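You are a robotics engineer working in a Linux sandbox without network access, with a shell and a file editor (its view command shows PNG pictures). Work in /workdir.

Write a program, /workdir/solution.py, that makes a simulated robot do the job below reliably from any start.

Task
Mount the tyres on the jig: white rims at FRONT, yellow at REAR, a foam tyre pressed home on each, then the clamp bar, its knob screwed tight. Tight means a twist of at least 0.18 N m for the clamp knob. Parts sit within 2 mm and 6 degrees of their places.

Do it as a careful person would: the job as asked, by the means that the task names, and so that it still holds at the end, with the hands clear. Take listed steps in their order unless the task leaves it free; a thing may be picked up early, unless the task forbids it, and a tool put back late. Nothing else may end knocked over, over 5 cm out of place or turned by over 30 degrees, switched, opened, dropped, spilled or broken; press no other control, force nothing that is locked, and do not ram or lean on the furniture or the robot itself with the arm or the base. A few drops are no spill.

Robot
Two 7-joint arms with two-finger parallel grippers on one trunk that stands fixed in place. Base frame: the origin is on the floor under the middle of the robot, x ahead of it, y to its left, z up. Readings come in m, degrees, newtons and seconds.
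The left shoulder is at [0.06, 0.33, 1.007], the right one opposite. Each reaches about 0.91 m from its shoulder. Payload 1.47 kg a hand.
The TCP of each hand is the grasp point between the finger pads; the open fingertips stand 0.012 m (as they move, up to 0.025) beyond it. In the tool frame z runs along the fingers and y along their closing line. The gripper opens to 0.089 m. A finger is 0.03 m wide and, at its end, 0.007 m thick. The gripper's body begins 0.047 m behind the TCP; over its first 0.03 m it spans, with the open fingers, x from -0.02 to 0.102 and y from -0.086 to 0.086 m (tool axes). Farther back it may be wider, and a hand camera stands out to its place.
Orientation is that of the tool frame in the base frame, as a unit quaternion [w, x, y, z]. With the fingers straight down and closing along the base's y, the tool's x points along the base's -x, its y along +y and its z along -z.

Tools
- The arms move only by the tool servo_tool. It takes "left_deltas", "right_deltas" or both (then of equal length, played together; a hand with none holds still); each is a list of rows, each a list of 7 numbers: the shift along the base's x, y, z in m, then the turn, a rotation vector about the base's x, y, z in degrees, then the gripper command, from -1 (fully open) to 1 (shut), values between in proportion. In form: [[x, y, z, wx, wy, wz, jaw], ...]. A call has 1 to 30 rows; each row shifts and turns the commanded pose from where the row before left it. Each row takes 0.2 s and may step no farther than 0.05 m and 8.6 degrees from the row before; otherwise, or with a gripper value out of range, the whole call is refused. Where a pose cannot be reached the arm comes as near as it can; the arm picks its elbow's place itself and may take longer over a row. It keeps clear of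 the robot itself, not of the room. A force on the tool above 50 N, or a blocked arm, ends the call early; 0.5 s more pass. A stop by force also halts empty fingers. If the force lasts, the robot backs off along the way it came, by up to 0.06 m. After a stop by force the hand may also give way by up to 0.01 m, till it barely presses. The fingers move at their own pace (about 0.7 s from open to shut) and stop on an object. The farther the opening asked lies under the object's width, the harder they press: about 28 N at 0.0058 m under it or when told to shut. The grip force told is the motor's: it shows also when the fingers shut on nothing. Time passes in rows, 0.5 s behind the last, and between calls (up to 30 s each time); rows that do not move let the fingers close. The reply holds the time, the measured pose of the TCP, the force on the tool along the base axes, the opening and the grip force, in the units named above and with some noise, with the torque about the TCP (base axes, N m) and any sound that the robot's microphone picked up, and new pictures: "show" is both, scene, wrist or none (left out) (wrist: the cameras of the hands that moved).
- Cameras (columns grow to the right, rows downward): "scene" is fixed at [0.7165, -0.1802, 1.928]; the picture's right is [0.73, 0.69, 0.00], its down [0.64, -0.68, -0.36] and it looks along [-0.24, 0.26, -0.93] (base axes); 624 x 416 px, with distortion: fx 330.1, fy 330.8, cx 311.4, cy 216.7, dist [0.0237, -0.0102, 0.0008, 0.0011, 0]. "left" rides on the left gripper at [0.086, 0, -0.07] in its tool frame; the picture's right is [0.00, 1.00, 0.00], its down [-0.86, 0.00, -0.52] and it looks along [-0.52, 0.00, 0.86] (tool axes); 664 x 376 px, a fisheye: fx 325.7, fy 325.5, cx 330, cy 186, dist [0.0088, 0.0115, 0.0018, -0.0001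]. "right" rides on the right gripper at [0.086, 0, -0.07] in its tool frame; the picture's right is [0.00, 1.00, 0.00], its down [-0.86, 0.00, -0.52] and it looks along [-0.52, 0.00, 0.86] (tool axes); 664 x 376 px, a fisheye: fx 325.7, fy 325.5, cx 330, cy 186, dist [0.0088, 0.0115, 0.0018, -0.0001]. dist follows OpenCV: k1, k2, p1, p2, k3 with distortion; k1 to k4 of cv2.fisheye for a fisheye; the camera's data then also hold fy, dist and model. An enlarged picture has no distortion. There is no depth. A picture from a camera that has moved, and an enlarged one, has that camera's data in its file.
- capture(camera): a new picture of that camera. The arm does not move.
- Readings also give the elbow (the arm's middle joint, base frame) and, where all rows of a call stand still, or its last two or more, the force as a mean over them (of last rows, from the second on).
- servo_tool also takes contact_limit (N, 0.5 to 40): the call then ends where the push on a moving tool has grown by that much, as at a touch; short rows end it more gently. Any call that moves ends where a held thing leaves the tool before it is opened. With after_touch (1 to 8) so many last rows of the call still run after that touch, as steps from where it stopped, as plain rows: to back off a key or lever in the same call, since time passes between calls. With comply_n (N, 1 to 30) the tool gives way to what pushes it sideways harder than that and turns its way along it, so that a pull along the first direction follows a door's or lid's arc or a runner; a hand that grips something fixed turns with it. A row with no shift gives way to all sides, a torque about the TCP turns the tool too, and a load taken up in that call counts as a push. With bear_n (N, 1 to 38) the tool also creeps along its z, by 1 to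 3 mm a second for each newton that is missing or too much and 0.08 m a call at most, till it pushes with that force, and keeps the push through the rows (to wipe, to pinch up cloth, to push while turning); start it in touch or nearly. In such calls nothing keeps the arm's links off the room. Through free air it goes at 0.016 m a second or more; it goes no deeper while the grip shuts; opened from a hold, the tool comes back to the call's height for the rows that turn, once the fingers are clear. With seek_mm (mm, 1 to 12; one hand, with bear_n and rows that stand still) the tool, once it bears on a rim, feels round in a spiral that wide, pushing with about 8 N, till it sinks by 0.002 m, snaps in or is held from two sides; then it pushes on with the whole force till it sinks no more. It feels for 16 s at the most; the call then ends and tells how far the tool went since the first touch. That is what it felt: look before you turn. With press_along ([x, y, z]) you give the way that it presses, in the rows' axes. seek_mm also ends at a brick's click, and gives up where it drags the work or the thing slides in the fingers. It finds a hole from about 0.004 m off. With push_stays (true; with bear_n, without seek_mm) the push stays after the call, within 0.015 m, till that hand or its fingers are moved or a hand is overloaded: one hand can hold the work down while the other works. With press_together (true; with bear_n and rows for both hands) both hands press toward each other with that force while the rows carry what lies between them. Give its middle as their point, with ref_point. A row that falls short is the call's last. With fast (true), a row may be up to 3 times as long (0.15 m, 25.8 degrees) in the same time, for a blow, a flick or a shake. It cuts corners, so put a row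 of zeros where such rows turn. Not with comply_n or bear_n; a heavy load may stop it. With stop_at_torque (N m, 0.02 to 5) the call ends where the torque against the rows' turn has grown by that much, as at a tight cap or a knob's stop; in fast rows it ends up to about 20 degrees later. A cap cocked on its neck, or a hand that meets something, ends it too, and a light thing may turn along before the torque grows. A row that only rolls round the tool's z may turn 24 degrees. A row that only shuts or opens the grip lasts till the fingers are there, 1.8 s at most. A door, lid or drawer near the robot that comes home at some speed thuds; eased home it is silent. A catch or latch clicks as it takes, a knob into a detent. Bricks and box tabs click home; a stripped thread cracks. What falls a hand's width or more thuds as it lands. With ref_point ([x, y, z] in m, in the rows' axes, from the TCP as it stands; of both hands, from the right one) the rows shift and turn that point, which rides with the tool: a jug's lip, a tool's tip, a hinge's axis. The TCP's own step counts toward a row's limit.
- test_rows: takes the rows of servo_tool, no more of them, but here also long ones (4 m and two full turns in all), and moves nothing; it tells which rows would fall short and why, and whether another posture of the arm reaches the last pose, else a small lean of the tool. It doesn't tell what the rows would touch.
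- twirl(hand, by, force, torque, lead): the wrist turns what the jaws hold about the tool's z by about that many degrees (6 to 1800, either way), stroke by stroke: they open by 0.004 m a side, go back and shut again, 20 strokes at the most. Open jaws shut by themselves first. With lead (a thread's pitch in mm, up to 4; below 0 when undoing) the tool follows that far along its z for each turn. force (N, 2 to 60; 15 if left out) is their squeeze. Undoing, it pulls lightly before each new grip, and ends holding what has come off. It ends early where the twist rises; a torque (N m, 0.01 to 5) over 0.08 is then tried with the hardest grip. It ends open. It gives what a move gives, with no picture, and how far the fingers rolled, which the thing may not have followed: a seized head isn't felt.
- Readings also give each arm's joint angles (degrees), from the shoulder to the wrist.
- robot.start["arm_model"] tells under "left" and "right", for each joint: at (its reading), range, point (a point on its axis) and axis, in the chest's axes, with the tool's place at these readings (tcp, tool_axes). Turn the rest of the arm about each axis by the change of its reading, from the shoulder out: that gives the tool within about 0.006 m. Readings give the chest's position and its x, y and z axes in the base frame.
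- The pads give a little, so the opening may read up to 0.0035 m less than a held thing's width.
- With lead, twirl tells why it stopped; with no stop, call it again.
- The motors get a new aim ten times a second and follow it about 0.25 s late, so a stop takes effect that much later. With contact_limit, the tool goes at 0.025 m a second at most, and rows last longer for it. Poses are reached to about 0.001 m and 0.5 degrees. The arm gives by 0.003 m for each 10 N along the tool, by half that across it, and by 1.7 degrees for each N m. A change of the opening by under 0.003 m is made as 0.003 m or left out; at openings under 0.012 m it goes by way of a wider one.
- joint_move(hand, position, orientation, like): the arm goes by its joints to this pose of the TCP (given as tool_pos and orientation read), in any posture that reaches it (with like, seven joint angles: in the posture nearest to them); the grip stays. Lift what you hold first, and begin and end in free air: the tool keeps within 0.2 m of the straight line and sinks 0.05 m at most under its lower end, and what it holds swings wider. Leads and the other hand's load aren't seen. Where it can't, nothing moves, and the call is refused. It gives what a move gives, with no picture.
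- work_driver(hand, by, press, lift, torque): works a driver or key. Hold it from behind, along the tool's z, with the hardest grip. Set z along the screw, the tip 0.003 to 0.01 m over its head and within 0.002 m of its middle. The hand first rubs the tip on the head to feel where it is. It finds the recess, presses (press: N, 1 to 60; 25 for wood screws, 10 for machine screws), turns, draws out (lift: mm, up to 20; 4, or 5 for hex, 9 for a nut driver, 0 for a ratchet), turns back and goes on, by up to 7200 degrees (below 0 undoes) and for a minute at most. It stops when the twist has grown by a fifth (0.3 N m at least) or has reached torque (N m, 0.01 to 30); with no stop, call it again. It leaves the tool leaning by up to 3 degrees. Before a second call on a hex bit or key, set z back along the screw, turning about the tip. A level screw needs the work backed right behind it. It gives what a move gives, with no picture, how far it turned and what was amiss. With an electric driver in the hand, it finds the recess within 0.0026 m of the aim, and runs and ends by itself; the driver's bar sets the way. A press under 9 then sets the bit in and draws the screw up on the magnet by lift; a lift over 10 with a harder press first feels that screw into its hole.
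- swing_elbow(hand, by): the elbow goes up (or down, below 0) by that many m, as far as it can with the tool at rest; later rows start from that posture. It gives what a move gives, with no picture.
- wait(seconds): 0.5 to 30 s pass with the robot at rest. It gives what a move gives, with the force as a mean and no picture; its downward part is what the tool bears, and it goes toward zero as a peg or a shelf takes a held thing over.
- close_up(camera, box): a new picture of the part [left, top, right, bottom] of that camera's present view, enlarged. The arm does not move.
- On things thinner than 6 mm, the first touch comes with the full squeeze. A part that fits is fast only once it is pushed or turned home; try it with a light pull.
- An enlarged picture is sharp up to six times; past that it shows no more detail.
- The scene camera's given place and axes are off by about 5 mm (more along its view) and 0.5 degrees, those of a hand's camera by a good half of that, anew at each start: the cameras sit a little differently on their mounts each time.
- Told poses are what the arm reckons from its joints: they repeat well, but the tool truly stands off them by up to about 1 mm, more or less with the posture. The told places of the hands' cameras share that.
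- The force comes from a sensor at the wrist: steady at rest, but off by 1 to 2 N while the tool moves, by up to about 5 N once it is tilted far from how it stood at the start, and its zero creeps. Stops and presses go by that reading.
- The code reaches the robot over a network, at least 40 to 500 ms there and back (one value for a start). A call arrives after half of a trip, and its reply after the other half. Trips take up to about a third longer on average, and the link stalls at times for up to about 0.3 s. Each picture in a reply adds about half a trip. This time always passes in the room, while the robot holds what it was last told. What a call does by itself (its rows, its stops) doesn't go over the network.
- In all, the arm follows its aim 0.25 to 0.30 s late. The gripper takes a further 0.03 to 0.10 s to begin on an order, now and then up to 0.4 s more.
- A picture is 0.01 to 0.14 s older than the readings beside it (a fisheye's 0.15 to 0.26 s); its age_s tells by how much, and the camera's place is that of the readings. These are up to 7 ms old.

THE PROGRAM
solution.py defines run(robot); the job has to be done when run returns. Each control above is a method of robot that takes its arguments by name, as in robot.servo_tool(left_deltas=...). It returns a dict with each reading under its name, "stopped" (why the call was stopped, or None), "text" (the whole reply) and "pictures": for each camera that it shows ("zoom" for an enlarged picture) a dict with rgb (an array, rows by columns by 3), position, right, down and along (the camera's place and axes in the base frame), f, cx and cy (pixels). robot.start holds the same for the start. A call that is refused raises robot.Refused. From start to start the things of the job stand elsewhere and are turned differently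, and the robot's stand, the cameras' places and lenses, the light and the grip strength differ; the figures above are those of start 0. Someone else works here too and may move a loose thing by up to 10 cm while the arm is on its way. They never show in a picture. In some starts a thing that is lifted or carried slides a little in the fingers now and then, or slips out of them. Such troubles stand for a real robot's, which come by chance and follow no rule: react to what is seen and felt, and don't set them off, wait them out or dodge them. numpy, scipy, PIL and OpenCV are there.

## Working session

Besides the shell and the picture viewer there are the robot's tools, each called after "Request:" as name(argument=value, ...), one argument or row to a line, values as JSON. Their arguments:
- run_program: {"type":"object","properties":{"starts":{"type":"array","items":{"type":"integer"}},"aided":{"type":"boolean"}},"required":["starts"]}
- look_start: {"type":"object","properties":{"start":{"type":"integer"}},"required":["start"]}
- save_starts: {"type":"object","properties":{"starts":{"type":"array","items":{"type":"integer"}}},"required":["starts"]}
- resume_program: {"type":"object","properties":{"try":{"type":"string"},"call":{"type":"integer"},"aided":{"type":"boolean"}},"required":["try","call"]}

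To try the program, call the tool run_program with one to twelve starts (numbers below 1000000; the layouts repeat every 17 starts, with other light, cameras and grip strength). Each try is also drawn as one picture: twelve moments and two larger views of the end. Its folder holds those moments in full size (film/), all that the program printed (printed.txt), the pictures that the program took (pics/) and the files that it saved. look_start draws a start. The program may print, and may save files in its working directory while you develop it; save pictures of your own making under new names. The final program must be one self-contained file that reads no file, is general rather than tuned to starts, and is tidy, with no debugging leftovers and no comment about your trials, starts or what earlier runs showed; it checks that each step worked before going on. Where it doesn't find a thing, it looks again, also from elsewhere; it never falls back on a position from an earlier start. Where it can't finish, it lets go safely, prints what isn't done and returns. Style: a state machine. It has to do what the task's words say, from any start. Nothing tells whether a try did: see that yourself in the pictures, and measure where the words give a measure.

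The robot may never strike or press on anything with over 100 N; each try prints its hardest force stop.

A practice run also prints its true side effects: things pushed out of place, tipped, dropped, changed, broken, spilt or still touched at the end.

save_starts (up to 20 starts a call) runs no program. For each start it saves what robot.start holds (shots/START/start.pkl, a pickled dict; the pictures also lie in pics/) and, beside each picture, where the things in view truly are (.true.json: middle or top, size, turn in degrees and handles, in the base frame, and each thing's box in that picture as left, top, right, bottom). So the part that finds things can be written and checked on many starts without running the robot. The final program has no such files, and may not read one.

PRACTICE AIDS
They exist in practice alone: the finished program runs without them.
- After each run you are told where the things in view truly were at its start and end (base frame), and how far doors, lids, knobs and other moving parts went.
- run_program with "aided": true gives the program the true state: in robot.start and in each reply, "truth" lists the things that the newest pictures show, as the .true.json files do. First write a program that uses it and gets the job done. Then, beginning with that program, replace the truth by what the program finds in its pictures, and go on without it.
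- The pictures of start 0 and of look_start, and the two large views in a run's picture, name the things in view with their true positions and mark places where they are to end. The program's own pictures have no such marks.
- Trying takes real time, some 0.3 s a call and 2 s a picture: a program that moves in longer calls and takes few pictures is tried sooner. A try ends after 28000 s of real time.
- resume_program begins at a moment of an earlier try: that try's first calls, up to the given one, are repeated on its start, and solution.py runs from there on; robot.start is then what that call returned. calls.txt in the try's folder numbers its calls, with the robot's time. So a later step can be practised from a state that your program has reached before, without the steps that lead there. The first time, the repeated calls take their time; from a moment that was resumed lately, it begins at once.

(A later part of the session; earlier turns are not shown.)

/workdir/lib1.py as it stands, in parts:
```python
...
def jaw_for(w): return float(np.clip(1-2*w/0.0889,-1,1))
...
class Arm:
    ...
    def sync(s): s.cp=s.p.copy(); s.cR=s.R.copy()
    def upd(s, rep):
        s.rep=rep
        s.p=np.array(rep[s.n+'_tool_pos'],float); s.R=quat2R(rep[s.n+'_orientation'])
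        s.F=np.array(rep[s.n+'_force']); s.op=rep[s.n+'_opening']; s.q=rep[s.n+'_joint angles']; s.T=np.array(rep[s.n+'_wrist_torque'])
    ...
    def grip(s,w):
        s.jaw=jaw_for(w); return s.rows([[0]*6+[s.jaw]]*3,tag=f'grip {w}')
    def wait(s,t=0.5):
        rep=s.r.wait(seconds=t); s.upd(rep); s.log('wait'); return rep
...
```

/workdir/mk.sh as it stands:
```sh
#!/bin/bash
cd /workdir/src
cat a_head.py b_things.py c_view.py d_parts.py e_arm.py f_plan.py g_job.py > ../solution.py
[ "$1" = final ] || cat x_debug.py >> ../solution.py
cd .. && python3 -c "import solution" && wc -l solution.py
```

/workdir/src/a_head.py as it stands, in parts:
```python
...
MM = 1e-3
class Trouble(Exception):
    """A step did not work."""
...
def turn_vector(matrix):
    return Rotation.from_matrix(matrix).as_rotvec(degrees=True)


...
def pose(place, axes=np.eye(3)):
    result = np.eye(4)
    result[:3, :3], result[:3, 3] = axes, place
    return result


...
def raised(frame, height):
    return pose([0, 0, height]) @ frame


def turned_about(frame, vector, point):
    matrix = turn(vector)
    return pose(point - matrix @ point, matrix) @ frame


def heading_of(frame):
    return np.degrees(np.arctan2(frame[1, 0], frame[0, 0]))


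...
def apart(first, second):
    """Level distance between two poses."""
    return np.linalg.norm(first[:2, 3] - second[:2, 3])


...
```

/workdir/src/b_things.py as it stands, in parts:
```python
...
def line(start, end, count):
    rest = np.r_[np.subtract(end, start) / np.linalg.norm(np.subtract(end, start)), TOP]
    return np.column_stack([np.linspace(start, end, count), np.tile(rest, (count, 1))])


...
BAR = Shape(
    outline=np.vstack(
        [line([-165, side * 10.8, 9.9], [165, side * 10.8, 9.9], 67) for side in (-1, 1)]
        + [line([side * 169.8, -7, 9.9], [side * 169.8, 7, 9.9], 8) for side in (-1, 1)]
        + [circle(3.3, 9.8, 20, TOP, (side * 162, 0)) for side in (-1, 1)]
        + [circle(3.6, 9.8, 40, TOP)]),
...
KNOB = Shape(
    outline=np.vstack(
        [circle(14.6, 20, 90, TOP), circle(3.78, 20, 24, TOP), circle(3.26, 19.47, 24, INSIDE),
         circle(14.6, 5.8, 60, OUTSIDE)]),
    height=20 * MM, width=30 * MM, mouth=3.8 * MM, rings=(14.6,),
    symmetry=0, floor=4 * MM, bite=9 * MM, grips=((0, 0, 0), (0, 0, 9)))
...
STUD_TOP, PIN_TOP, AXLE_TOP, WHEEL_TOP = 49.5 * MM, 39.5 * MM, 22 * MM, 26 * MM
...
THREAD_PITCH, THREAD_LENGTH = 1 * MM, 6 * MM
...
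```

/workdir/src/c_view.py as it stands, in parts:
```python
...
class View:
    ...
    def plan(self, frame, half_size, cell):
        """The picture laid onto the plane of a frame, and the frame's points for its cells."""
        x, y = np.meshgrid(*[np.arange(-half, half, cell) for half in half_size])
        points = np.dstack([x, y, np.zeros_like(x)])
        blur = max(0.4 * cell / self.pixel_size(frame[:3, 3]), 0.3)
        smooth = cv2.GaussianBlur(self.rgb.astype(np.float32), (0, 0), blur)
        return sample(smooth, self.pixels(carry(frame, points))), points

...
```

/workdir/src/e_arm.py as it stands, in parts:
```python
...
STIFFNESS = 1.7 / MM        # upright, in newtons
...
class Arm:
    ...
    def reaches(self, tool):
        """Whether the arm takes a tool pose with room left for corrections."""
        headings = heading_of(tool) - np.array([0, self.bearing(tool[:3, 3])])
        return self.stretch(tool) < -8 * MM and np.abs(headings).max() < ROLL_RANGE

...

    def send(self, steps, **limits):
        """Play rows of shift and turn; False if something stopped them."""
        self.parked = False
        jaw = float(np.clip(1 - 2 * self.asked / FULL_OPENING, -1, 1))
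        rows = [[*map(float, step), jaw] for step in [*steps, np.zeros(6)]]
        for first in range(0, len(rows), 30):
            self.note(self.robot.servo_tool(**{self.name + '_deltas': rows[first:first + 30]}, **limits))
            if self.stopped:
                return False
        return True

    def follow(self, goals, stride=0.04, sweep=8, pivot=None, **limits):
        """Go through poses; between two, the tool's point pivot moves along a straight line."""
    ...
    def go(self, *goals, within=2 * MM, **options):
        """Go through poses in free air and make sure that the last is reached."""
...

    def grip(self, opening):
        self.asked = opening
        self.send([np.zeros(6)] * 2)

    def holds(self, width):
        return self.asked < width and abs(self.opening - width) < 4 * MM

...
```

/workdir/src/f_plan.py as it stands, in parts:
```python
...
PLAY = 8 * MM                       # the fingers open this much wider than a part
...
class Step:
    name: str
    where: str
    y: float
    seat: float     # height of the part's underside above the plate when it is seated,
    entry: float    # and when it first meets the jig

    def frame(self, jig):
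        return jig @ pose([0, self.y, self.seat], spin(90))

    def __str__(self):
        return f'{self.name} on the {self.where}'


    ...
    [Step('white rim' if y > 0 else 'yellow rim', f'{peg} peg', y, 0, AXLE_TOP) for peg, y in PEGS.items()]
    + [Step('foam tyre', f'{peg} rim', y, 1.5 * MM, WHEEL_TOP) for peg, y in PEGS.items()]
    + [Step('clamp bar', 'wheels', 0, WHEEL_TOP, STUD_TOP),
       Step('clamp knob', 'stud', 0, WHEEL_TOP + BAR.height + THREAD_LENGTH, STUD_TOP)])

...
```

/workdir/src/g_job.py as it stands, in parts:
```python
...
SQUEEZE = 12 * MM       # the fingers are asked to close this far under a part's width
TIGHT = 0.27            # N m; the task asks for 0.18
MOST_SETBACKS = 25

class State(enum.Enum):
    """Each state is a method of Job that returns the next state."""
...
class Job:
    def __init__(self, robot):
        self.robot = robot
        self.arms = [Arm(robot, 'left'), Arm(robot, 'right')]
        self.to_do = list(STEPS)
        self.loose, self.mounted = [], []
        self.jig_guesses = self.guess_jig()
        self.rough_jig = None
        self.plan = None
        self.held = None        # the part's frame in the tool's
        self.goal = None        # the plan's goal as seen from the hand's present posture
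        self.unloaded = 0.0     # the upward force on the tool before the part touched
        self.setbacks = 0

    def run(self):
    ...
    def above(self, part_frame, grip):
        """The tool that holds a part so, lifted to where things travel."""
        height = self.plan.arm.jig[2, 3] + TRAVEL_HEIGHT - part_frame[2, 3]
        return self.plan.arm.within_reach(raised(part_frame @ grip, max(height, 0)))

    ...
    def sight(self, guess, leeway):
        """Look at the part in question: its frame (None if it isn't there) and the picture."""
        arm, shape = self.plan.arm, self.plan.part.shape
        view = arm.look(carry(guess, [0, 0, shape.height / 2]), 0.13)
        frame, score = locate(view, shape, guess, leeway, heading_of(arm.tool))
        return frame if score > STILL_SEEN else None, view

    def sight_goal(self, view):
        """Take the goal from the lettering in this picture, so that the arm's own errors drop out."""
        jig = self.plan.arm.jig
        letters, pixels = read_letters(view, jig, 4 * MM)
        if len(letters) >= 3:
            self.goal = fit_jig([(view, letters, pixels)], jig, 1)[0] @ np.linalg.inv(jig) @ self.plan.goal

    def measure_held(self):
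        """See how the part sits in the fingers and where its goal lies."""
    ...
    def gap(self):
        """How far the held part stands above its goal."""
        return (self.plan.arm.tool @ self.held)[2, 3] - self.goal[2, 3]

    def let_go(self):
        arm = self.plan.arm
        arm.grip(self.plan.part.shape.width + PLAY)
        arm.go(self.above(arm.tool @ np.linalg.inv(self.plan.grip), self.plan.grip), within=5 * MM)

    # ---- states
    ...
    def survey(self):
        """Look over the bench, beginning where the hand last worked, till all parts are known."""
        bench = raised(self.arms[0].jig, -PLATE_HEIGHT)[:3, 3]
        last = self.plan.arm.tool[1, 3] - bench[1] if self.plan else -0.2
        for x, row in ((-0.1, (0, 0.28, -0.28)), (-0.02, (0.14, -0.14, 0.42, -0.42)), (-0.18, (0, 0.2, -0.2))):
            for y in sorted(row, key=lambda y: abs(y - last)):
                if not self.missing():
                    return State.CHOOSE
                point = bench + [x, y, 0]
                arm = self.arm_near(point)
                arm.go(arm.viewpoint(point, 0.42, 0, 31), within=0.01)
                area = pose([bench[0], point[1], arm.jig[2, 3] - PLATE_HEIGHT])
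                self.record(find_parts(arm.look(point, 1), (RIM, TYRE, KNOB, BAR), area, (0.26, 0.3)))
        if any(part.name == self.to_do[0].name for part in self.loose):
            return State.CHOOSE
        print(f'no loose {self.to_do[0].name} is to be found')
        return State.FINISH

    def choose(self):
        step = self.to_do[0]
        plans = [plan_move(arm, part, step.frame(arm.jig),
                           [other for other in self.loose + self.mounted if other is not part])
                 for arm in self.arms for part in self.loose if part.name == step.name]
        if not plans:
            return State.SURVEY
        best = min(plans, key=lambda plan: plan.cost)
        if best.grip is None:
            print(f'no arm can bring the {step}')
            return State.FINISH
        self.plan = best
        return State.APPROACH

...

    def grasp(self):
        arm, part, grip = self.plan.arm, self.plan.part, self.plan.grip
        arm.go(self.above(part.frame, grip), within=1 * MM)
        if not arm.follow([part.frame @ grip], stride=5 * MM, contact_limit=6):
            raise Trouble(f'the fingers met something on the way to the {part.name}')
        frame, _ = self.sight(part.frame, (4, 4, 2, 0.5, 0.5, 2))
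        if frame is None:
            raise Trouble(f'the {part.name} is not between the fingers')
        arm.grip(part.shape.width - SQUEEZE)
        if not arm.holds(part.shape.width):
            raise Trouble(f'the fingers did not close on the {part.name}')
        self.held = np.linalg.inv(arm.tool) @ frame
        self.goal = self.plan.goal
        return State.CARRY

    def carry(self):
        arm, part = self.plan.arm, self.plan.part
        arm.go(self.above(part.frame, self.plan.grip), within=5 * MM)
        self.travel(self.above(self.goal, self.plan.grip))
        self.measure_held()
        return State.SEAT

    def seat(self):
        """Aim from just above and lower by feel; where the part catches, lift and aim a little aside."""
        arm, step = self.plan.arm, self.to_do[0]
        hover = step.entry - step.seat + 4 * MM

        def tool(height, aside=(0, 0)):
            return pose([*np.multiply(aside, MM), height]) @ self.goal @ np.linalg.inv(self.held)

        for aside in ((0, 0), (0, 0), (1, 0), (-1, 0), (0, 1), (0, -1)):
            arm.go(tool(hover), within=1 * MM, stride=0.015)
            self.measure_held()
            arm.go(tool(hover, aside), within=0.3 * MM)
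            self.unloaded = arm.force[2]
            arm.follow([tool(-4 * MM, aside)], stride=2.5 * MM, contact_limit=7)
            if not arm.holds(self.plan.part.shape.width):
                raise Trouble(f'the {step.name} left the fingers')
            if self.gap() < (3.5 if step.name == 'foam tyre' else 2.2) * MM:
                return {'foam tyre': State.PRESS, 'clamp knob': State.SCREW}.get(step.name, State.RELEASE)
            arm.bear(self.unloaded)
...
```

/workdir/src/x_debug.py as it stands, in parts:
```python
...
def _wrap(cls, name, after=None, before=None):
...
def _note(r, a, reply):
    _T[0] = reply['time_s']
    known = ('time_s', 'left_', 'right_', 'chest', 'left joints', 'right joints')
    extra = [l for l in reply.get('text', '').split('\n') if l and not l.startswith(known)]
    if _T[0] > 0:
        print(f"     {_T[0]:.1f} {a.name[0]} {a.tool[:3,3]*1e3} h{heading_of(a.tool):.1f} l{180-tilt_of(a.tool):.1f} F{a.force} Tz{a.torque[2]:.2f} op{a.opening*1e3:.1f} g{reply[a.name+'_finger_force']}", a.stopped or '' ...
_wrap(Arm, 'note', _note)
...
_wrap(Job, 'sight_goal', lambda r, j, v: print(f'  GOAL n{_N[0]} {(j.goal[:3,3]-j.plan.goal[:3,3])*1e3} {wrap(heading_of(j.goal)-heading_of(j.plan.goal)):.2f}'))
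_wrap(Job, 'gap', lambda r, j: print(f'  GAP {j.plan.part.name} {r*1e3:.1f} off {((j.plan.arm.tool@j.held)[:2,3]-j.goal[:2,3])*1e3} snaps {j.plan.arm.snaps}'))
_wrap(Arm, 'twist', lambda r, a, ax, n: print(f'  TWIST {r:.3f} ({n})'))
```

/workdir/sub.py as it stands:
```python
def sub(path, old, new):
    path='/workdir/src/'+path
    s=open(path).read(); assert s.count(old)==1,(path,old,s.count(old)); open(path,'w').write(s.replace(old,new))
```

View /workdir/v/a.png

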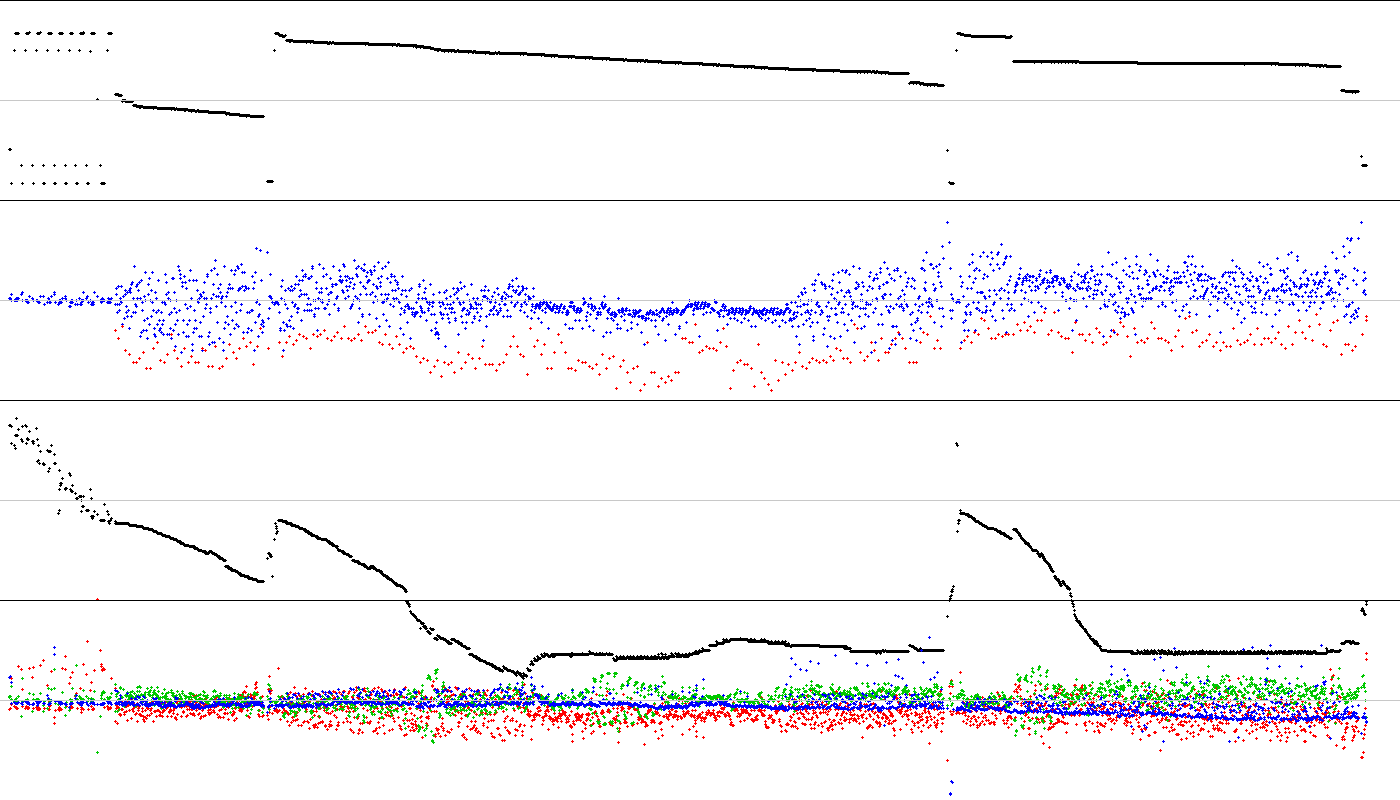

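```bash
cd /workdir && grep -n -E " (62[0-9]|63[0-9]|66[5-9]|67[0-9])\.[0-9] " runs/015_start3/calls.txt | cut -c1-140 | head -30; head -5 runs/015_start3/calls.txt | cut -c1-200
```

```text
321:321 620.6 s servo_tool
322:322 622.3 s servo_tool
323:323 623.4 s servo_tool
324:324 624.6 s servo_tool
325:325 625.8 s servo_tool
326:326 627.0 s wait
327:327 628.2 s wait
328:328 629.8 s servo_tool
329:329 636.6 s servo_tool
342:342 665.6 s servo_tool
343:343 666.8 s servo_tool
344:344 668.0 s wait
345:345 669.2 s wait
346:346 670.7 s servo_tool
1 3.1 s joint_move
2 5.7 s joint_move
3 6.0 s close_up
4 9.9 s servo_tool
5 10.1 s close_up
```

```bash
cd /workdir && cp lib1.py solution.py && cat >> solution.py <<'EOF'

def knob(robot):
    rep=robot.capture(camera='left')
    t=[t for t in rep['truth'] if t['name']=='clamp knob']
    return (t[0]['yaw'],t[0]['foot_top_z']) if t else None
def run(robot):
    A=Arm(robot,'left',jaw=jaw_for(0.018)); A.log=lambda *a:None
    print(A.p,knob(robot))
    ax=np.array([0.585,0.080,0]); tot=0
    def rot(d,n=1,**k):
        rows=[]; p=A.cp.copy()
        for i in range(n):
            q=ax+Rot.from_euler('z',d/n,degrees=True).apply(p-ax); rows.append([*(q-p),0,0,d/n,A.jaw]); p=q
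        return A.rows(rows+[[0]*6+[A.jaw]],**k)
    def rep(tag):
        T=[A.T[2]]; 
        for i in range(5): A.wait(0.5); T.append(A.T[2])
        h=np.degrees(np.arctan2(A.R[1,0],A.R[0,0])); e=Rot.from_matrix(A.R@A.cR.T).as_rotvec(degrees=True)[2]
        print(tag,f'h {h:.1f} err {e:.2f} z {A.p[2]*1e3:.1f} F {A.F} T {np.array(T)} mean {np.mean(T):.3f}',knob(robot), A.rep.get('left_mean force'), [l for l in A.rep['text'].split('\n') if 'heard' in l])
    rot(-60,10); rep('a')
    for i in range(20):
        rot(-10,3); rep(i)
    print(A.rep['text'])
EOF
```

```text
(no output)
```

Request:
resume_program(
  try="015_start3",
  call=346,
  aided=true,
)

```text
start 3: the program ran to its end; ended at 841 s after 148 calls; force stops 0; side effects: ty knob is still touched; picture: runs/016_start3/film.png
truly, at the start (base frame, m): white rim middle [0.481, 0.198, 0.833], turned -97.0 degrees; white rim middle [0.618, 0.301, 0.833], turned -18.0 degrees; yellow rim middle [0.611, 0.438, 0.833], turned -55.0 degrees; yellow rim middle [0.466, 0.302, 0.833], turned -61.0 degrees; clamp bar middle [0.416, 0.056, 0.825], turned -89.0 degrees; foam tyre middle [0.487, -0.133, 0.832], turned -113.0 degrees; foam tyre middle [0.481, -0.276, 0.832], turned -123.0 degrees; foam tyre middle [0.617, -0.161, 0.832], turned -67.0 degrees; foam tyre middle [0.602, -0.287, 0.832], turned -85.0 degrees; clamp knob middle [0.479, 0.105, 0.83], turned 110.0 degrees; lid middle [0.77, 0.37, 0.983], turned -90.0 degrees; fuel bottle middle [0.77, 0.37, 0.904], turned -90.0 degrees
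truly, at the end (base frame, m): white rim middle [0.585, 0.204, 0.845], turned -90.0 degrees; white rim middle [0.585, 0.126, 0.845], turned -29.0 degrees; yellow rim middle [0.585, -0.044, 0.845], turned -30.0 degrees; yellow rim middle [0.585, 0.034, 0.845], turned -90.0 degrees; clamp bar middle [0.585, 0.081, 0.863], turned -90.0 degrees; foam tyre middle [0.585, 0.204, 0.846], turned -113.0 degrees; foam tyre middle [0.585, 0.126, 0.846], turned -124.0 degrees; foam tyre middle [0.585, -0.044, 0.846], turned -64.0 degrees; foam tyre middle [0.585, 0.034, 0.846], turned -87.0 degrees; clamp knob middle [0.585, 0.08, 0.878], turned 54.0 degrees; lab beaker middle [0.86, 0.19, 0.867], turned -90.0 degrees; receiver battery middle [0.895, 0.025, 0.827], turned -105.0 degrees; lid middle [0.83, 0.29, 0.903], turned -90.0 degrees; shock oil bottle middle [0.83, 0.29, 0.864], turned -90.0 degrees; receiver battery middle [0.89, -0.05, 0.827], turned -70.0 degrees; fuel bottle middle [0.77, 0.37, 0.904], turned -90.0 degrees
truly, parts that move: charger start key slides from 0 (shut) to 2 (open) mm: -0 at the start, -0 to -0 on the way, -0 at the end; charger current dial turns from 0 (shut) to 90 (open) degrees: 0 at the start, 0 to 0 on the way, 0 at the end; front left steering knuckle turns from -18 (shut) to 18 (open) degrees: -0 at the start, -0 to -0 on the way, -0 at the end; front left suspension arm turns from 0 (shut) to 4 (open) degrees: -0 at the start, -0 to -0 on the way, -0 at the end; front left tie rod turns from -20 (shut) to 20 (open) degrees: 0 at the start, 0 to 0 on the way, 0 at the end; front right suspension arm turns from 0 (shut) to 4 (open) degrees: -0 at the start, -0 to -0 on the way, -0 at the end; front right steering knuckle turns from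 -18 (shut) to 18 (open) degrees: -0 at the start, -0 to -0 on the way, -0 at the end
00.2 F [ 0.4  3.3 -0.2] T [ 0.23  0.07  0.12 -0.07  0.1   0.15] mean 0.100 (59.0, [0.868, 0.888]) [-0.43, 3.1, 0.19] []
9 h -39.8 err -0.02 z 900.1 F [ 1.2  3.6 -0.1] T [ 0.12 -0.05 -0.1   0.09 -0.18 -0.09] mean -0.035 (59.0, [0.868, 0.888]) [1.44, 3.77, -0.22] []
10 h -49.7 err 0.05 z 900.1 F [ 0.5  4.8 -0.1] T [ 0.29  0.17  0.18 -0.01  0.13  0.07] mean 0.138 (58.0, [0.868, 0.888]) [0.5, 4.7, -0.15] []
11 h -59.9 err -0.15 z 900.1 F [ 1.9  2.5 -0.4] T [ 0.15  0.07  0.   -0.06 -0.03 -0.14] mean -0.002 (58.0, [0.868, 0.888]) [1.93, 2.66, -0.29] []
12 h -69.6 err 0.11 z 900.1 F [1.2 3.5 0.7] T [0.36 0.11 0.18 0.16 0.04 0.04] mean 0.148 (57.0, [0.868, 0.888]) [2.41, 2.63, -0.03] []
13 h -79.8 err -0.03 z 900.1 F [ 2.5  3.6 -0.4] T [ 0.24  0.17  0.04 -0.05 -0.04  0.02] mean 0.063 (56.0, [0.868, 0.888]) [2.33, 3.0, -0.29] []
14 h -89.8 err -0.09 z 900.3 F [ 5.7  1.6 -0.7] T [ 0.17 -0.01  0.01 -0.07 -0.06  0.  ] mean 0.007 (56.0, [0.868, 0.888]) [4.49, 2.22, -0.49] []
15 h -99.7 err 0.09 z 900.3 F [ 4.3  0.7 -0.5] T [0.25 0.15 0.08 0.04 0.03 0.04] mean 0.098 (55.0, [0.868, 0.888]) [4.7, 0.71, -0.42] []
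16 h -109.9 err -0.20 z 900.4 F [ 1.1  2.3 -0.4] T [ 0.15  0.08  0.03 -0.03 -0.01 -0.04] mean 0.030 (55.0, [0.868, 0.888]) [2.83, 1.4, -0.28] []
17 h -119.7 err 0.01 z 900.5 F [ 3.4 -1.1 -0.6] T [0.31 0.14 0.09 0.11 0.08 0.06] mean 0.132 (54.0, [0.868, 0.888]) [4.18, -1.49, -0.42] []
18 h -129.9 err -0.20 z 900.5 F [ 4.  -1.5 -0.1] T [ 0.19  0.09  0.06 -0.07 -0.06 -0.03] mean 0.030 (54.0, [0.868, 0.888]) [4.4, -1.84, -0.12] []
19 h -139.8 err -0.01 z 900.5 F [ 1.3 -4.3 -0.5] T [0.23 0.13 0.07 0.   0.03 0.03] mean 0.082 (54.0, [0.868, 0.888]) [0.52, -3.36, -0.09] []
time_s: 840.2
left_tool_pos: [0.5813, 0.0772, 0.9005]
left_orientation: [0.001, -0.344, 0.939, -0.008]
left_force: [1.3, -4.3, -0.5]
left_mean force: [0.52, -3.36, -0.09]
left_wrist_torque: [0.18, 0.11, 0.03]
left_opening: 0.0297
left_finger_force: 27.6
left_joint angles: [-14.5, 33.3, 50.0, 95.8, -27.5, 63.3, -96.6]
left_elbow: [0.2529, 0.338, 1.2329]
right_tool_pos: [0.3206, -0.4699, 1.1002]
right_orientation: [-0.002, 0.966, 0.259, 0.0]
right_force: [-0.3, 0.3, 0.9]
right_mean force: [-0.32, 0.28, 0.92]
right_wrist_torque: [-0.05, -0.07, 0.03]
right_opening: 0.0705
right_finger_force: 0.0
right_joint angles: [-59.1, -38.0, 20.3, 125.7, 12.3, 90.7, -72.8]
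right_elbow: [0.0031, -0.1988, 1.2679]
chest position: [0.0, -0.0001, 1.007]
chest axes: [[1.0, 0.0, 0.0], [0.0, 1.0, 0.0001], [0.0, -0.0001, 1.0]]
```

```bash
cd /workdir && head -12 runs/016_start3/printed.txt | cut -c1-200
```

```text
[0.5838 0.0823 0.9009] (-162.0, [0.868, 0.888])
a h 60.3 err 0.00 z 900.7 F [ 3.1  0.8 -0.5] T [0.02 0.01 0.01 0.01 0.01 0.01] mean 0.012 (138.0, [0.868, 0.888]) [3.07, 0.78, -0.47] []
0 h 50.2 err -0.10 z 900.7 F [ 2.9  0.7 -0.3] T [0.04 0.03 0.04 0.03 0.03 0.04] mean 0.035 (128.0, [0.868, 0.888]) [2.9, 0.63, -0.32] []
1 h 40.1 err -0.12 z 900.8 F [ 2.4  1.2 -0.3] T [0.06 0.05 0.03 0.03 0.03 0.03] mean 0.038 (118.0, [0.868, 0.888]) [2.39, 1.27, -0.4] []
2 h 30.1 err -0.13 z 900.8 F [ 2.6  0.6 -0.5] T [0.06 0.03 0.03 0.03 0.03 0.02] mean 0.033 (108.0, [0.868, 0.888]) [2.6, 0.59, -0.45] []
3 h 20.3 err 0.03 z 900.7 F [ 2.9  0.7 -0.3] T [0.1  0.03 0.04 0.03 0.04 0.04] mean 0.047 (98.0, [0.868, 0.888]) [2.95, 0.68, -0.33] []
4 h 10.2 err -0.04 z 900.5 F [ 4.  -0.3 -0.6] T [0.15 0.08 0.03 0.03 0.03 0.07] mean 0.065 (88.0, [0.868, 0.888]) [4.12, -1.0, -0.55] []
5 h 0.3 err 0.09 z 900.5 F [ 2.8 -0.4 -0.5] T [ 0.12  0.15  0.03  0.1   0.1  -0.06] mean 0.073 (79.0, [0.868, 0.888]) [3.51, -0.26, -0.54] []
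6 h -9.8 err -0.01 z 900.4 F [ 2.7 -0.9 -0.5] T [ 0.18  0.02  0.09  0.17  0.14 -0.05] mean 0.092 (70.0, [0.868, 0.888]) [3.18, -0.56, -0.58] []
7 h -19.8 err -0.06 z 900.4 F [ 1.6 -0.4 -0.4] T [0.21 0.08 0.22 0.12 0.21 0.04] mean 0.147 (62.0, [0.868, 0.888]) [2.15, -0.09, -0.38] []
8 h -30.0 err -0.27 z 900.2 F [ 0.4  3.3 -0.2] T [ 0.23  0.07  0.12 -0.07  0.1   0.15] mean 0.100 (59.0, [0.868, 0.888]) [-0.43, 3.1, 0.19] []
9 h -39.8 err -0.02 z 900.1 F [ 1.2  3.6 -0.1] T [ 0.12 -0.05 -0.1   0.09 -0.18 -0.09] mean -0.035 (59.0, [0.868, 0.888]) [1.44, 3.77, -0.22] []
```

```bash
cd /workdir && cp lib1.py solution.py && cat >> solution.py <<'EOF'

def knob(robot):
    rep=robot.capture(camera='left')
    t=[t for t in rep['truth'] if t['name']=='clamp knob']
    return t[0]['yaw'] if t else None
def run(robot):
    A=Arm(robot,'left',jaw=1.0); A.log=lambda *a:None
    ax=np.array([0.585,0.080,0]); tot=0
    def rot(d,n=1,**k):
        rows=[]; p=A.cp.copy()
        for i in range(n):
            q=ax+Rot.from_euler('z',d/n,degrees=True).apply(p-ax); rows.append([*(q-p),0,0,d/n,A.jaw]); p=q
        return A.rows(rows,**k)
    def series(tag,d,n,m):
        T=[]
        for i in range(m): rot(d,n); T.append(A.T[2])
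        print(tag,np.array(T),f'mean {np.mean(T):.3f} op {A.op} g {A.rep["left_finger_force"]}',A.F,knob(robot),[l for l in A.rep['text'].split('\n') if 'heard' in l])
    def regrip(d):
        A.grip(0.04); rot(d,int(d/8)+1); A.jaw=1.; A.rows([[0]*6+[1.]]*3)
    rot(-60,10)
    series('20/3',-20,3,5); series('20/3',-20,3,5)
    regrip(260)
    series('slow',-10,10,5); series('fast',-24,3,5); series('small',-3,1,10)
    regrip(200)
    series('small',-3,1,10); series('8',-8,1,10)
    A.grip(0.04)
    for tq in (0.3,0.4):
        rep=robot.twirl(hand='left',by=120,torque=tq,lead=1,force=60); A.upd(rep); A.sync()
        print(tq,rep['stopped'],rep['text'].split('\n')[-3:],knob(robot))
EOF
```

```text
(no output)
```

Request:
resume_program(
  try="015_start3",
  call=346,
  aided=true,
)

```text
start 3: the program crashed; ended at 690 s after 15 calls; force stops 0; side effects: none; picture: runs/017_start3/film.png
truly, at the start (base frame, m): white rim middle [0.481, 0.198, 0.833], turned -97.0 degrees; white rim middle [0.618, 0.301, 0.833], turned -18.0 degrees; yellow rim middle [0.611, 0.438, 0.833], turned -55.0 degrees; yellow rim middle [0.466, 0.302, 0.833], turned -61.0 degrees; clamp bar middle [0.416, 0.056, 0.825], turned -89.0 degrees; foam tyre middle [0.487, -0.133, 0.832], turned -113.0 degrees; foam tyre middle [0.481, -0.276, 0.832], turned -123.0 degrees; foam tyre middle [0.617, -0.161, 0.832], turned -67.0 degrees; foam tyre middle [0.602, -0.287, 0.832], turned -85.0 degrees; clamp knob middle [0.479, 0.105, 0.83], turned 110.0 degrees; lid middle [0.77, 0.37, 0.983], turned -90.0 degrees; fuel bottle middle [0.77, 0.37, 0.904], turned -90.0 degrees
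truly, at the end (base frame, m): white rim middle [0.585, 0.204, 0.845], turned -90.0 degrees; white rim middle [0.585, 0.126, 0.845], turned -29.0 degrees; yellow rim middle [0.585, -0.044, 0.845], turned -30.0 degrees; yellow rim middle [0.585, 0.034, 0.845], turned -90.0 degrees; clamp bar middle [0.585, 0.081, 0.863], turned -90.0 degrees; foam tyre middle [0.585, 0.204, 0.846], turned -113.0 degrees; foam tyre middle [0.585, 0.126, 0.846], turned -124.0 degrees; foam tyre middle [0.585, -0.044, 0.846], turned -64.0 degrees; foam tyre middle [0.585, 0.034, 0.846], turned -87.0 degrees; clamp knob middle [0.585, 0.08, 0.878], turned 54.0 degrees; lab beaker middle [0.86, 0.19, 0.867], turned -90.0 degrees; receiver battery middle [0.895, 0.025, 0.827], turned -105.0 degrees; lid middle [0.83, 0.29, 0.903], turned -90.0 degrees; shock oil bottle middle [0.83, 0.29, 0.864], turned -90.0 degrees; receiver battery middle [0.89, -0.05, 0.827], turned -70.0 degrees; fuel bottle middle [0.77, 0.37, 0.904], turned -90.0 degrees
20/3 [0.06 0.12 0.22 0.33 0.13] mean 0.172 op 0.0297 g 27.7 [-0.2  4.1  0.5] 59.0 []
20/3 [0.24 0.26 0.29 0.35 0.2 ] mean 0.268 op 0.0297 g 28.0 [-2.7 -0.6  1.1] 54.0 []
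Traceback (most recent call last):
  File "solution.py", line 93, in run
    regrip(260)
    ~~~~~~^^^^^
  File "solution.py", line 90, in regrip
    A.grip(0.04); rot(d,int(d/8)+1); A.jaw=1.; A.rows([[0]*6+[1.]]*3)
                  ~~~^^^^^^^^^^^^^^
  File "solution.py", line 84, in rot
    return A.rows(rows,**k)
           ~~~~~~^^^^^^^^^^
  File "solution.py", line 29, in rows
    rep=s.r.servo_tool(**{s.n+'_deltas':[[float(x) for x in r] for r in rows]}, **k)
Refused: the rows must be a list of 1 to 30 entries
```

```bash
cd /workdir && sed -i 's/regrip(260)/regrip(230)/' solution.py
```

```text
(no output)
```

Request:
resume_program(
  try="015_start3",
  call=346,
  aided=true,
)

```text
start 3: the program ran to its end; ended at 785 s after 69 calls; force stops 0; side effects: none; picture: runs/018_start3/film.png
truly, at the start (base frame, m): white rim middle [0.481, 0.198, 0.833], turned -97.0 degrees; white rim middle [0.618, 0.301, 0.833], turned -18.0 degrees; yellow rim middle [0.611, 0.438, 0.833], turned -55.0 degrees; yellow rim middle [0.466, 0.302, 0.833], turned -61.0 degrees; clamp bar middle [0.416, 0.056, 0.825], turned -89.0 degrees; foam tyre middle [0.487, -0.133, 0.832], turned -113.0 degrees; foam tyre middle [0.481, -0.276, 0.832], turned -123.0 degrees; foam tyre middle [0.617, -0.161, 0.832], turned -67.0 degrees; foam tyre middle [0.602, -0.287, 0.832], turned -85.0 degrees; clamp knob middle [0.479, 0.105, 0.83], turned 110.0 degrees; lid middle [0.77, 0.37, 0.983], turned -90.0 degrees; fuel bottle middle [0.77, 0.37, 0.904], turned -90.0 degrees
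truly, at the end (base frame, m): white rim middle [0.585, 0.204, 0.845], turned -90.0 degrees; white rim middle [0.585, 0.126, 0.845], turned -29.0 degrees; yellow rim middle [0.585, -0.044, 0.845], turned -30.0 degrees; yellow rim middle [0.585, 0.034, 0.845], turned -90.0 degrees; clamp bar middle [0.585, 0.081, 0.863], turned -90.0 degrees; foam tyre middle [0.585, 0.204, 0.846], turned -113.0 degrees; foam tyre middle [0.585, 0.126, 0.846], turned -124.0 degrees; foam tyre middle [0.585, -0.044, 0.846], turned -64.0 degrees; foam tyre middle [0.585, 0.034, 0.846], turned -87.0 degrees; clamp knob middle [0.585, 0.08, 0.878], turned 46.0 degrees; lab beaker middle [0.86, 0.19, 0.867], turned -90.0 degrees; lid middle [0.83, 0.29, 0.903], turned -90.0 degrees; receiver battery middle [0.895, 0.025, 0.827], turned -105.0 degrees; shock oil bottle middle [0.83, 0.29, 0.864], turned -90.0 degrees; receiver battery middle [0.89, -0.05, 0.827], turned -70.0 degrees; fuel bottle middle [0.77, 0.37, 0.904], turned -90.0 degrees
20/3 [0.06 0.12 0.22 0.33 0.13] mean 0.172 op 0.0297 g 27.7 [-0.2  4.1  0.5] 59.0 []
20/3 [0.26 0.25 0.31 0.33 0.3 ] mean 0.290 op 0.0297 g 28.0 [ 1.4 -1.1 -0.3] 55.0 []
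slow [0.29 0.2  0.45 0.24 0.28] mean 0.292 op 0.0297 g 28.0 [ 3.4 -1.5  0. ] 52.0 []
fast [0.35 0.3  0.38 0.39 0.36] mean 0.356 op 0.03 g 27.4 [ 4.1  3.1 -0.6] 51.0 []
small [0.28 0.26 0.22 0.14 0.13 0.24 0.34 0.32 0.27 0.26] mean 0.246 op 0.03 g 28.1 [ 7.5  0.5 -0.5] 49.0 []
small [0.11 0.18 0.23 0.36 0.37 0.35 0.27 0.24 0.22 0.33] mean 0.266 op 0.0297 g 27.6 [ 7.9  0.2 -0.3] 48.0 []
8 [0.32 0.22 0.22 0.31 0.16 0.32 0.29 0.18 0.29 0.3 ] mean 0.261 op 0.03 g 27.7 [-0.1  4.1  0.4] 47.0 []
0.3 None ['chest axes: [[1.0, 0.0, 0.0], [0.0, 1.0, 0.0], [0.0, 0.0, 1.0]]', 'fingers rolled: 120.0', 'strokes: 2'] 46.0
0.4 the twist at the wrist rose to the torque asked for ['fingers rolled: 24.0', 'strokes: 2', 'stopped: the twist at the wrist rose to the torque asked for'] 46.0
```

```bash
cd /workdir && grep -h "GAP\|## CHECK" -A1 runs/015_start3/printed.txt runs/015_start10/printed.txt | grep "GAP\|SIGHT" | cut -c1-120
```

```text
  GAP white rim 0.6 off [ 0.5 -0.2] snaps 0
  SIGHT white rim 0.93 at [583.6 203.5 834.5] ang [-0.2  0.3 30.3] d [ 0.3 -0.5  0.8] [-0.2  0.3  0.3]
  GAP white rim 0.9 off [ 0.5 -0.4] snaps 0
  SIGHT white rim 0.92 at [583.7 125.7 834.3] ang [ -0.1   0.3 -29.9] d [ 0.4 -0.5  0.5] [-0.1  0.3  0.1]
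  GAP yellow rim 0.3 off [0.3 0. ] snaps 0
  SIGHT yellow rim 0.94 at [583.6  34.2 834.1] ang [ -0.   0. -30.] d [ 0.6 -0.3  0.4] [-0.  0.  0.]
  GAP yellow rim 0.3 off [ 0.2 -0.3] snaps 0
  SIGHT yellow rim 0.96 at [583.4 -43.5 834.3] ang [ 0.   0.  29.9] d [0.7 0.1 0.8] [ 0.  0. -0.]
  GAP foam tyre 1.5 off [ 0.8 -0.7] snaps 0
  GAP foam tyre 0.3 off [ 0.6 -0.6] snaps 1
  SIGHT foam tyre 0.81 at [583.8 203.6 835.6] ang [-0.1  0.1 -0.4] d [ 0.5 -0.3  0.1] [-0.1  0.1 -0. ]
  GAP foam tyre 0.8 off [0.7 0.8] snaps 0
  GAP foam tyre -0.2 off [0.6 0.4] snaps 1
  SIGHT foam tyre 0.87 at [583.8 125.3 833. ] ang [ 0.2 -0.  -2. ] d [ 0.6 -0.2 -0.5] [ 0.2 -0.   0. ]
  GAP foam tyre 1.1 off [-0.   0.6] snaps 0
  GAP foam tyre -0.0 off [0.4 0.4] snaps 1
  SIGHT foam tyre 0.84 at [583.1  33.7 832.5] ang [-0.1 -0.   0.3] d [ 0.3  0.4 -0. ] [-0.1 -0.  -0. ]
  GAP foam tyre 0.7 off [0.5 0.4] snaps 1
  GAP foam tyre 0.4 off [0.9 0.3] snaps 1
  SIGHT foam tyre 0.85 at [583.3 -44.5 832.3] ang [ 0.   0.1 -0.7] d [ 0.4  0.4 -0.1] [0.  0.1 0. ]
  GAP clamp bar 0.8 off [ 0.1 -0.1] snaps 0
  SIGHT clamp bar 0.68 at [583.4  78.4 861.8] ang [ -0.4  -0.3 -89.8] d [ 0.1 -1.4  1.9] [-0.4 -0.3  0.3]
  GAP clamp knob -0.5 off [0.3 0.3] snaps 0
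  GAP white rim 0.9 off [ 0.7 -0.1] snaps 0
  SIGHT white rim 0.88 at [734.5 204.2 834.5] ang [-0.4 -0.1 29.8] d [ 0.3 -0.2  0.5] [-0.4 -0.1 -0.1]
  GAP white rim 1.0 off [ 0.5 -0. ] snaps 0
  SIGHT white rim 0.92 at [734.4 126.2 834.5] ang [ -0.2  -0.2 -29.8] d [ 0.2 -0.5  0.7] [-0.2 -0.2  0.4]
  GAP yellow rim 1.1 off [ 0.4 -0.2] snaps 0
  SIGHT yellow rim 0.98 at [734.3  34.5 835.7] ang [  0.   -0.2 -30.2] d [ 0.4 -0.   1.9] [ 0.  -0.2  0. ]
  GAP yellow rim 0.8 off [ 0.6 -0.1] snaps 0
  SIGHT yellow rim 0.98 at [734.6 -43.9 834.4] ang [ 0.2 -0.1 29.6] d [0.6 0.1 0.8] [ 0.2 -0.1 -0.1]
  GAP foam tyre 1.7 off [0.6 0.2] snaps 0
  GAP foam tyre 0.4 off [ 0.6 -0.1] snaps 1
  SIGHT foam tyre 0.81 at [734.7 204.3 835.5] ang [ 0.1 -0.2 -3.1] d [0.8 0.1 0.3] [ 0.1 -0.2 -0. ]
  GAP foam tyre 1.3 off [0.5 0.1] snaps 0
  GAP foam tyre 0.2 off [0.2 0.1] snaps 1
  SIGHT foam tyre 0.88 at [734.9 126.1 835.8] ang [ 0.  -0.1  2.6] d [ 0.5 -0.1  0.3] [ 0.  -0.1  0.1]
  GAP foam tyre 1.1 off [0.9 0.3] snaps 0
  GAP foam tyre 0.0 off [1.  0.2] snaps 1
  SIGHT foam tyre 0.88 at [733.6  34.9 831.9] ang [-0.5  0.5  0.7] d [ 0.   0.3 -0.6] [-0.5  0.5  0. ]
  GAP foam tyre 1.0 off [0.7 0.5] snaps 0
  GAP foam tyre -0.0 off [ 0.5 -0.1] snaps 1
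  SIGHT foam tyre 0.87 at [733.6 -43.1 831.9] ang [-0.4  0.3 -4. ] d [-0.   0.1 -0.5] [-0.4  0.3  0. ]
  GAP clamp bar 1.9 off [ 0.7 -0.1] snaps 0
  SIGHT clamp bar 0.77 at [734.9  79.9 862.7] ang [ 0.5 -0.  89.8] d [ 0.7 -0.3  2.5] [ 0.5 -0.   0.1]
```

```bash
cd /workdir && python3 - <<'EOF'
from sub import sub
import re
sub('b_things.py','''[line([-165, side * 10.8, 9.9], [165, side * 10.8, 9.9], 67)''','''[line([-165, side * 10.95, 9.9], [165, side * 10.95, 9.9], 67)''')
sub('f_plan.py','''    seat: float     # height of the part's underside above the plate when it is seated,
    entry: float    # and when it first meets the jig
''','''    seat: float         # height of the part's underside above the plate in the end,
    entry: float        # and when it first meets the jig
    proud: float = 0.0  # it rests this far above its seat till it is pressed or screwed home
''')
sub('f_plan.py',"y, 1.5 * MM, WHEEL_TOP) for","y, 1.5 * MM, WHEEL_TOP, 1 * MM) for")
sub('f_plan.py',"WHEEL_TOP + BAR.height + THREAD_LENGTH, STUD_TOP)","WHEEL_TOP + BAR.height, STUD_TOP, THREAD_LENGTH)")
sub('e_arm.py','''    def send(self, steps, **limits):''','''    def send(self, steps, settle=1, **limits):''')
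sub('e_arm.py','''[*steps, np.zeros(6)]]''','''[*steps, *np.zeros((settle, 6))]]''')
s=open('src/e_arm.py').read()
a=s.index('    def go('); b=s.index('    def grip(')
s=s[:a]+'''    def go(self, *goals, within=4 * MM, lever=0.04, **options):
        """Go through poses in free air, and repeat the last till all within lever of the TCP is near enough."""
        for _ in range(5):
            if not self.follow(goals, **options):
                raise Trouble(f'the {self.name} arm was {self.stopped}')
            goals = goals[-1:]
            shift = (goals[0][:3, 3] - self.tool[:3, 3]) * [1, 1, 0.5]
            swing = np.radians(turn_vector(goals[0][:3, :3] @ self.tool[:3, :3].T)) * [0.04, 0.04, lever]
            miss = max(np.linalg.norm(shift), np.linalg.norm(swing))
            if miss < within:
                return
        if miss > 4 * MM:
            raise Trouble(f'the {self.name} arm falls short of its goal')

    def bear(self, force):
        """Move up or down till the upward force on the tool is about this."""
        for _ in range(4):
            missing = force - self.force[2]
            if abs(missing) < 1.5:
                return
            rows = int(abs(missing) / 3) + 1
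            self.send([np.r_[0, 0, -missing / STIFFNESS / rows, 0, 0, 0]] * rows)

    def twist(self, axis):
        """The torque on the tool about the upright through a point."""
        return self.torque[2] + np.cross(self.tool[:3, 3] - axis, self.force)[2]

'''+s[b:]
open('src/e_arm.py','w').write(s)

s=open('src/g_job.py').read()
a=s.index('    def grasp('); b=s.index('def run(robot)')
s=s[:a]+'''    def grasp(self):
        arm, part, grip = self.plan.arm, self.plan.part, self.plan.grip
        arm.go(self.above(part.frame, grip), within=1.2 * MM)
        if not arm.follow([part.frame @ grip], stride=5 * MM, contact_limit=6):
            raise Trouble(f'the fingers met something on the way to the {part.name}')
        frame, _ = self.sight(part.frame, (4, 4, 2, 0.5, 0.5, 2))
        if frame is None:
            raise Trouble(f'the {part.name} is not between the fingers')
        self.unloaded = arm.force[2]
        arm.grip(part.shape.width - SQUEEZE)
        if not arm.holds(part.shape.width):
            raise Trouble(f'the fingers did not close on the {part.name}')
        self.held, self.goal, self.fast, arm.snaps = np.linalg.inv(arm.tool) @ frame, self.plan.goal, False, 0
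        if self.step.proud and apart(frame, self.goal) < 4 * MM and self.gap() < self.step.proud + 3 * MM:
            return self.fastening()
        self.carrying = True
        return State.CARRY

    def carry(self):
        arm, part = self.plan.arm, self.plan.part
        arm.go(self.above(part.frame, self.plan.grip))
        self.travel(self.above(self.goal, self.plan.grip))
        self.measure_held()
        return State.SEAT

    def seat(self):
        """Aim from just above and lower by feel; where the part catches, lift and aim a little aside."""
        arm, step, shape = self.plan.arm, self.step, self.plan.part.shape
        hover = step.entry - step.seat + 4 * MM

        def tool(height, aside=(0, 0)):
            return pose([*np.multiply(aside, MM), height]) @ self.goal @ np.linalg.inv(self.held)

        for aside in ((0, 0), (0, 0), (1, 0), (-1, 0), (0, 1), (0, -1)):
            arm.go(tool(hover), within=1.5 * MM, stride=0.015)
            self.measure_held()
            arm.go(tool(hover, aside), within=0.6 * MM, lever=max(shape.length, shape.width) / 2)
            self.unloaded = arm.force[2]
            arm.follow([tool(step.proud - 4 * MM, aside)], stride=2.5 * MM, contact_limit=7)
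            if not arm.holds(shape.width):
                raise Trouble(f'the {step.name} left the fingers')
            if self.gap() < step.proud + 2.2 * MM:
                self.carrying = False
                return self.fastening()
            arm.bear(self.unloaded)
        raise Trouble(f'the {step.name} does not go down')

    def press(self):
        """Push the tyre home; harder if its snap was not heard."""
        arm = self.plan.arm
        arm.bear(self.unloaded + 15)
        if arm.snaps == 0:
            arm.bear(self.unloaded + 28)
        self.fast = arm.snaps > 0 or (self.gap() < 2 * MM and arm.force[2] > self.unloaded + 20)
        return State.RELEASE

    def screw(self):
        """Turn the knob clockwise in long strokes, and once it resists in short ones till it is tight."""
        arm = self.plan.arm
        arm.bear(self.unloaded + 3)
        start, travel = arm.tool, np.clip(self.gap(), 0, THREAD_LENGTH)
        pivot = self.held[:3, 3] * [1, 0, 1]
        axis = carry(start, pivot)

        def tool(angle, turned):
            return raised(turned_about(start, [0, 0, angle], axis), -min(THREAD_PITCH * turned / 360, travel))

        def limit(way):
            angle = 0
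            while abs(heading_of(start) + angle) < 170 and arm.reaches(tool(angle + way, 0)):
                angle += way
            return angle

        first, last = limit(5), limit(-5)
        angle, turned, zero, twists = 0, 0, arm.twist(axis), []
        while len(twists) < 4 or np.mean(twists[-4:]) < TWIST_AIMED_AT:
            if len(twists) > 24 or turned > 360 * (THREAD_LENGTH / THREAD_PITCH + 4):
                break
            if angle - last < 15:
                arm.grip(KNOB.width + PLAY)
                arm.go(tool(first, turned), within=1 * MM, pivot=pivot)
                angle, zero = first, arm.twist(axis)
                arm.grip(KNOB.width - SQUEEZE)
                if not arm.holds(KNOB.width):
                    raise Trouble('the fingers did not close on the knob')
            stroke, limits = (15, {}) if twists else (angle - last, {'stop_at_torque': 0.2})
            arm.follow([tool(angle - stroke, turned + stroke)], pivot=pivot, settle=0, **limits)
            reached = heading_of(arm.tool) - heading_of(start)
            angle, turned = reached, turned + max(angle - reached, 5)
            twists.append(arm.twist(axis) - zero)
            if not arm.stopped and max(twists[-4:]) < 0.08:
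                twists = []
        self.fast = len(twists) >= 4 and np.mean(twists[-4:]) >= TWIST_ASKED
        return State.RELEASE

    def release(self):
        arm = self.plan.arm
        if arm.force[2] > self.unloaded + 4:
            arm.bear(self.unloaded + 2)
        self.let_go()
        return State.CHECK

    def check(self):
        """See that the part has stayed where it belongs."""
        part = self.plan.part
        frame, view = self.sight(raised(self.goal, 2 * MM), (3, 3, 6, 0.5, 0.5, 3))
        self.sight_goal(view)
        if frame is None:
            raise Trouble(f'the {part.name} is not seen in its place')
        part.frame = frame
        if apart(frame, self.goal) > 2 * MM or frame[2, 3] > self.goal[2, 3] + 2.5 * MM:
            raise Trouble(f'the {part.name} is not seated')
        if self.step.proud and not self.fast:
            raise Trouble(f'the {part.name} is not fast yet')
        part.frame = self.plan.goal
        self.loose.remove(part)
        self.mounted.append(part)
        self.to_do.pop(0)
        return State.CHOOSE if self.to_do else State.FINISH

    def recover(self):
        """Empty the hand. A part that it lost is looked for anew."""
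        if self.plan:
            arm, part = self.plan.arm, self.plan.part
            if self.carrying and not arm.holds(part.shape.width):
                self.loose.remove(part)
                self.carrying = False
            self.empty_hand()
        return State.SURVEY

    def finish(self):
        """Leave with empty hands and tell what is left."""
        for move in [self.empty_hand] * (self.plan is not None and bool(self.to_do)) + [arm.park for arm in self.arms]:
            try:
                move()
            except (Trouble, self.robot.Refused) as trouble:
                print(f'FINISH: {trouble}')
        print('Not done: ' + '; '.join(map(str, self.to_do)) if self.to_do else 'All parts are mounted.')
        return State.END


'''+s[b:]
open('src/g_job.py','w').write(s)
sub('g_job.py','''TIGHT = 0.27            # N m; the task asks for 0.18
''','''TWIST_ASKED, TWIST_AIMED_AT = 0.18, 0.26    # N m
''')
sub('g_job.py','''        self.setbacks = 0
''','''        self.carrying = False   # the part is in the hand and not yet on its seat
        self.fast = False       # it has been pressed or screwed home
        self.setbacks = 0

    @property
    def step(self):
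        return self.to_do[0]
''')
sub('g_job.py','''        arm.go(self.above(arm.tool @ np.linalg.inv(self.plan.grip), self.plan.grip), within=5 * MM)
''','''        arm.go(self.above(arm.tool @ np.linalg.inv(self.plan.grip), self.plan.grip))

    def empty_hand(self):
        """Stand a carried part back where it was taken; let any other go where it is."""
        arm, part = self.plan.arm, self.plan.part
        if self.carrying:
            self.carrying = False
            if arm.follow([self.above(arm.tool @ self.held, np.linalg.inv(self.held))], stride=4 * MM, contact_limit=12):
                self.travel(self.above(part.frame, self.plan.grip))
                arm.follow([raised(part.frame @ self.plan.grip, -8 * MM)], stride=3 * MM, contact_limit=5)
        self.let_go()

    def fastening(self):
        """The state that follows once the part rests on its seat."""
        self.plan.part.frame = raised(self.goal, self.step.proud)
        return {'foam tyre': State.PRESS, 'clamp knob': State.SCREW}.get(self.step.name, State.RELEASE)
''')
s=open('src/g_job.py').read().replace('self.to_do[0].name','self.step.name').replace('step = self.to_do[0]','step = self.step'); open('src/g_job.py','w').write(s)
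sub('x_debug.py',"_wrap(Arm, 'twist', lambda r, a, ax, n: print(f'  TWIST {r:.3f} ({n})'))","_wrap(Arm, 'twist', lambda r, a, ax: print(f'  TWIST {r:.3f}'))\n_wrap(Job, 'measure_held', lambda r, j: print(f'  HELD {j.plan.arm.name} {j.plan.part.name} {(j.held[:3,3]-np.linalg.inv(j.plan.grip)[:3,3])*1e3} {turn_vector(j.held[:3,:3]@j.plan.grip[:3,:3])}'))")
sub('x_debug.py',"a.stopped or '', extra or '')","(a.stopped or '')[:110], [e for e in extra if not e.startswith('stop')] or '')")
sub('x_debug.py',"snaps {j.plan.arm.snaps}'","in tool {j.plan.arm.tool[:3,:3].T@np.r_[((j.plan.arm.tool@j.held)[:2,3]-j.goal[:2,3])*1e3,0]} {j.plan.arm.name} snaps {j.plan.arm.snaps}'")
EOF
./mk.sh
```

```text
1164 solution.py
```

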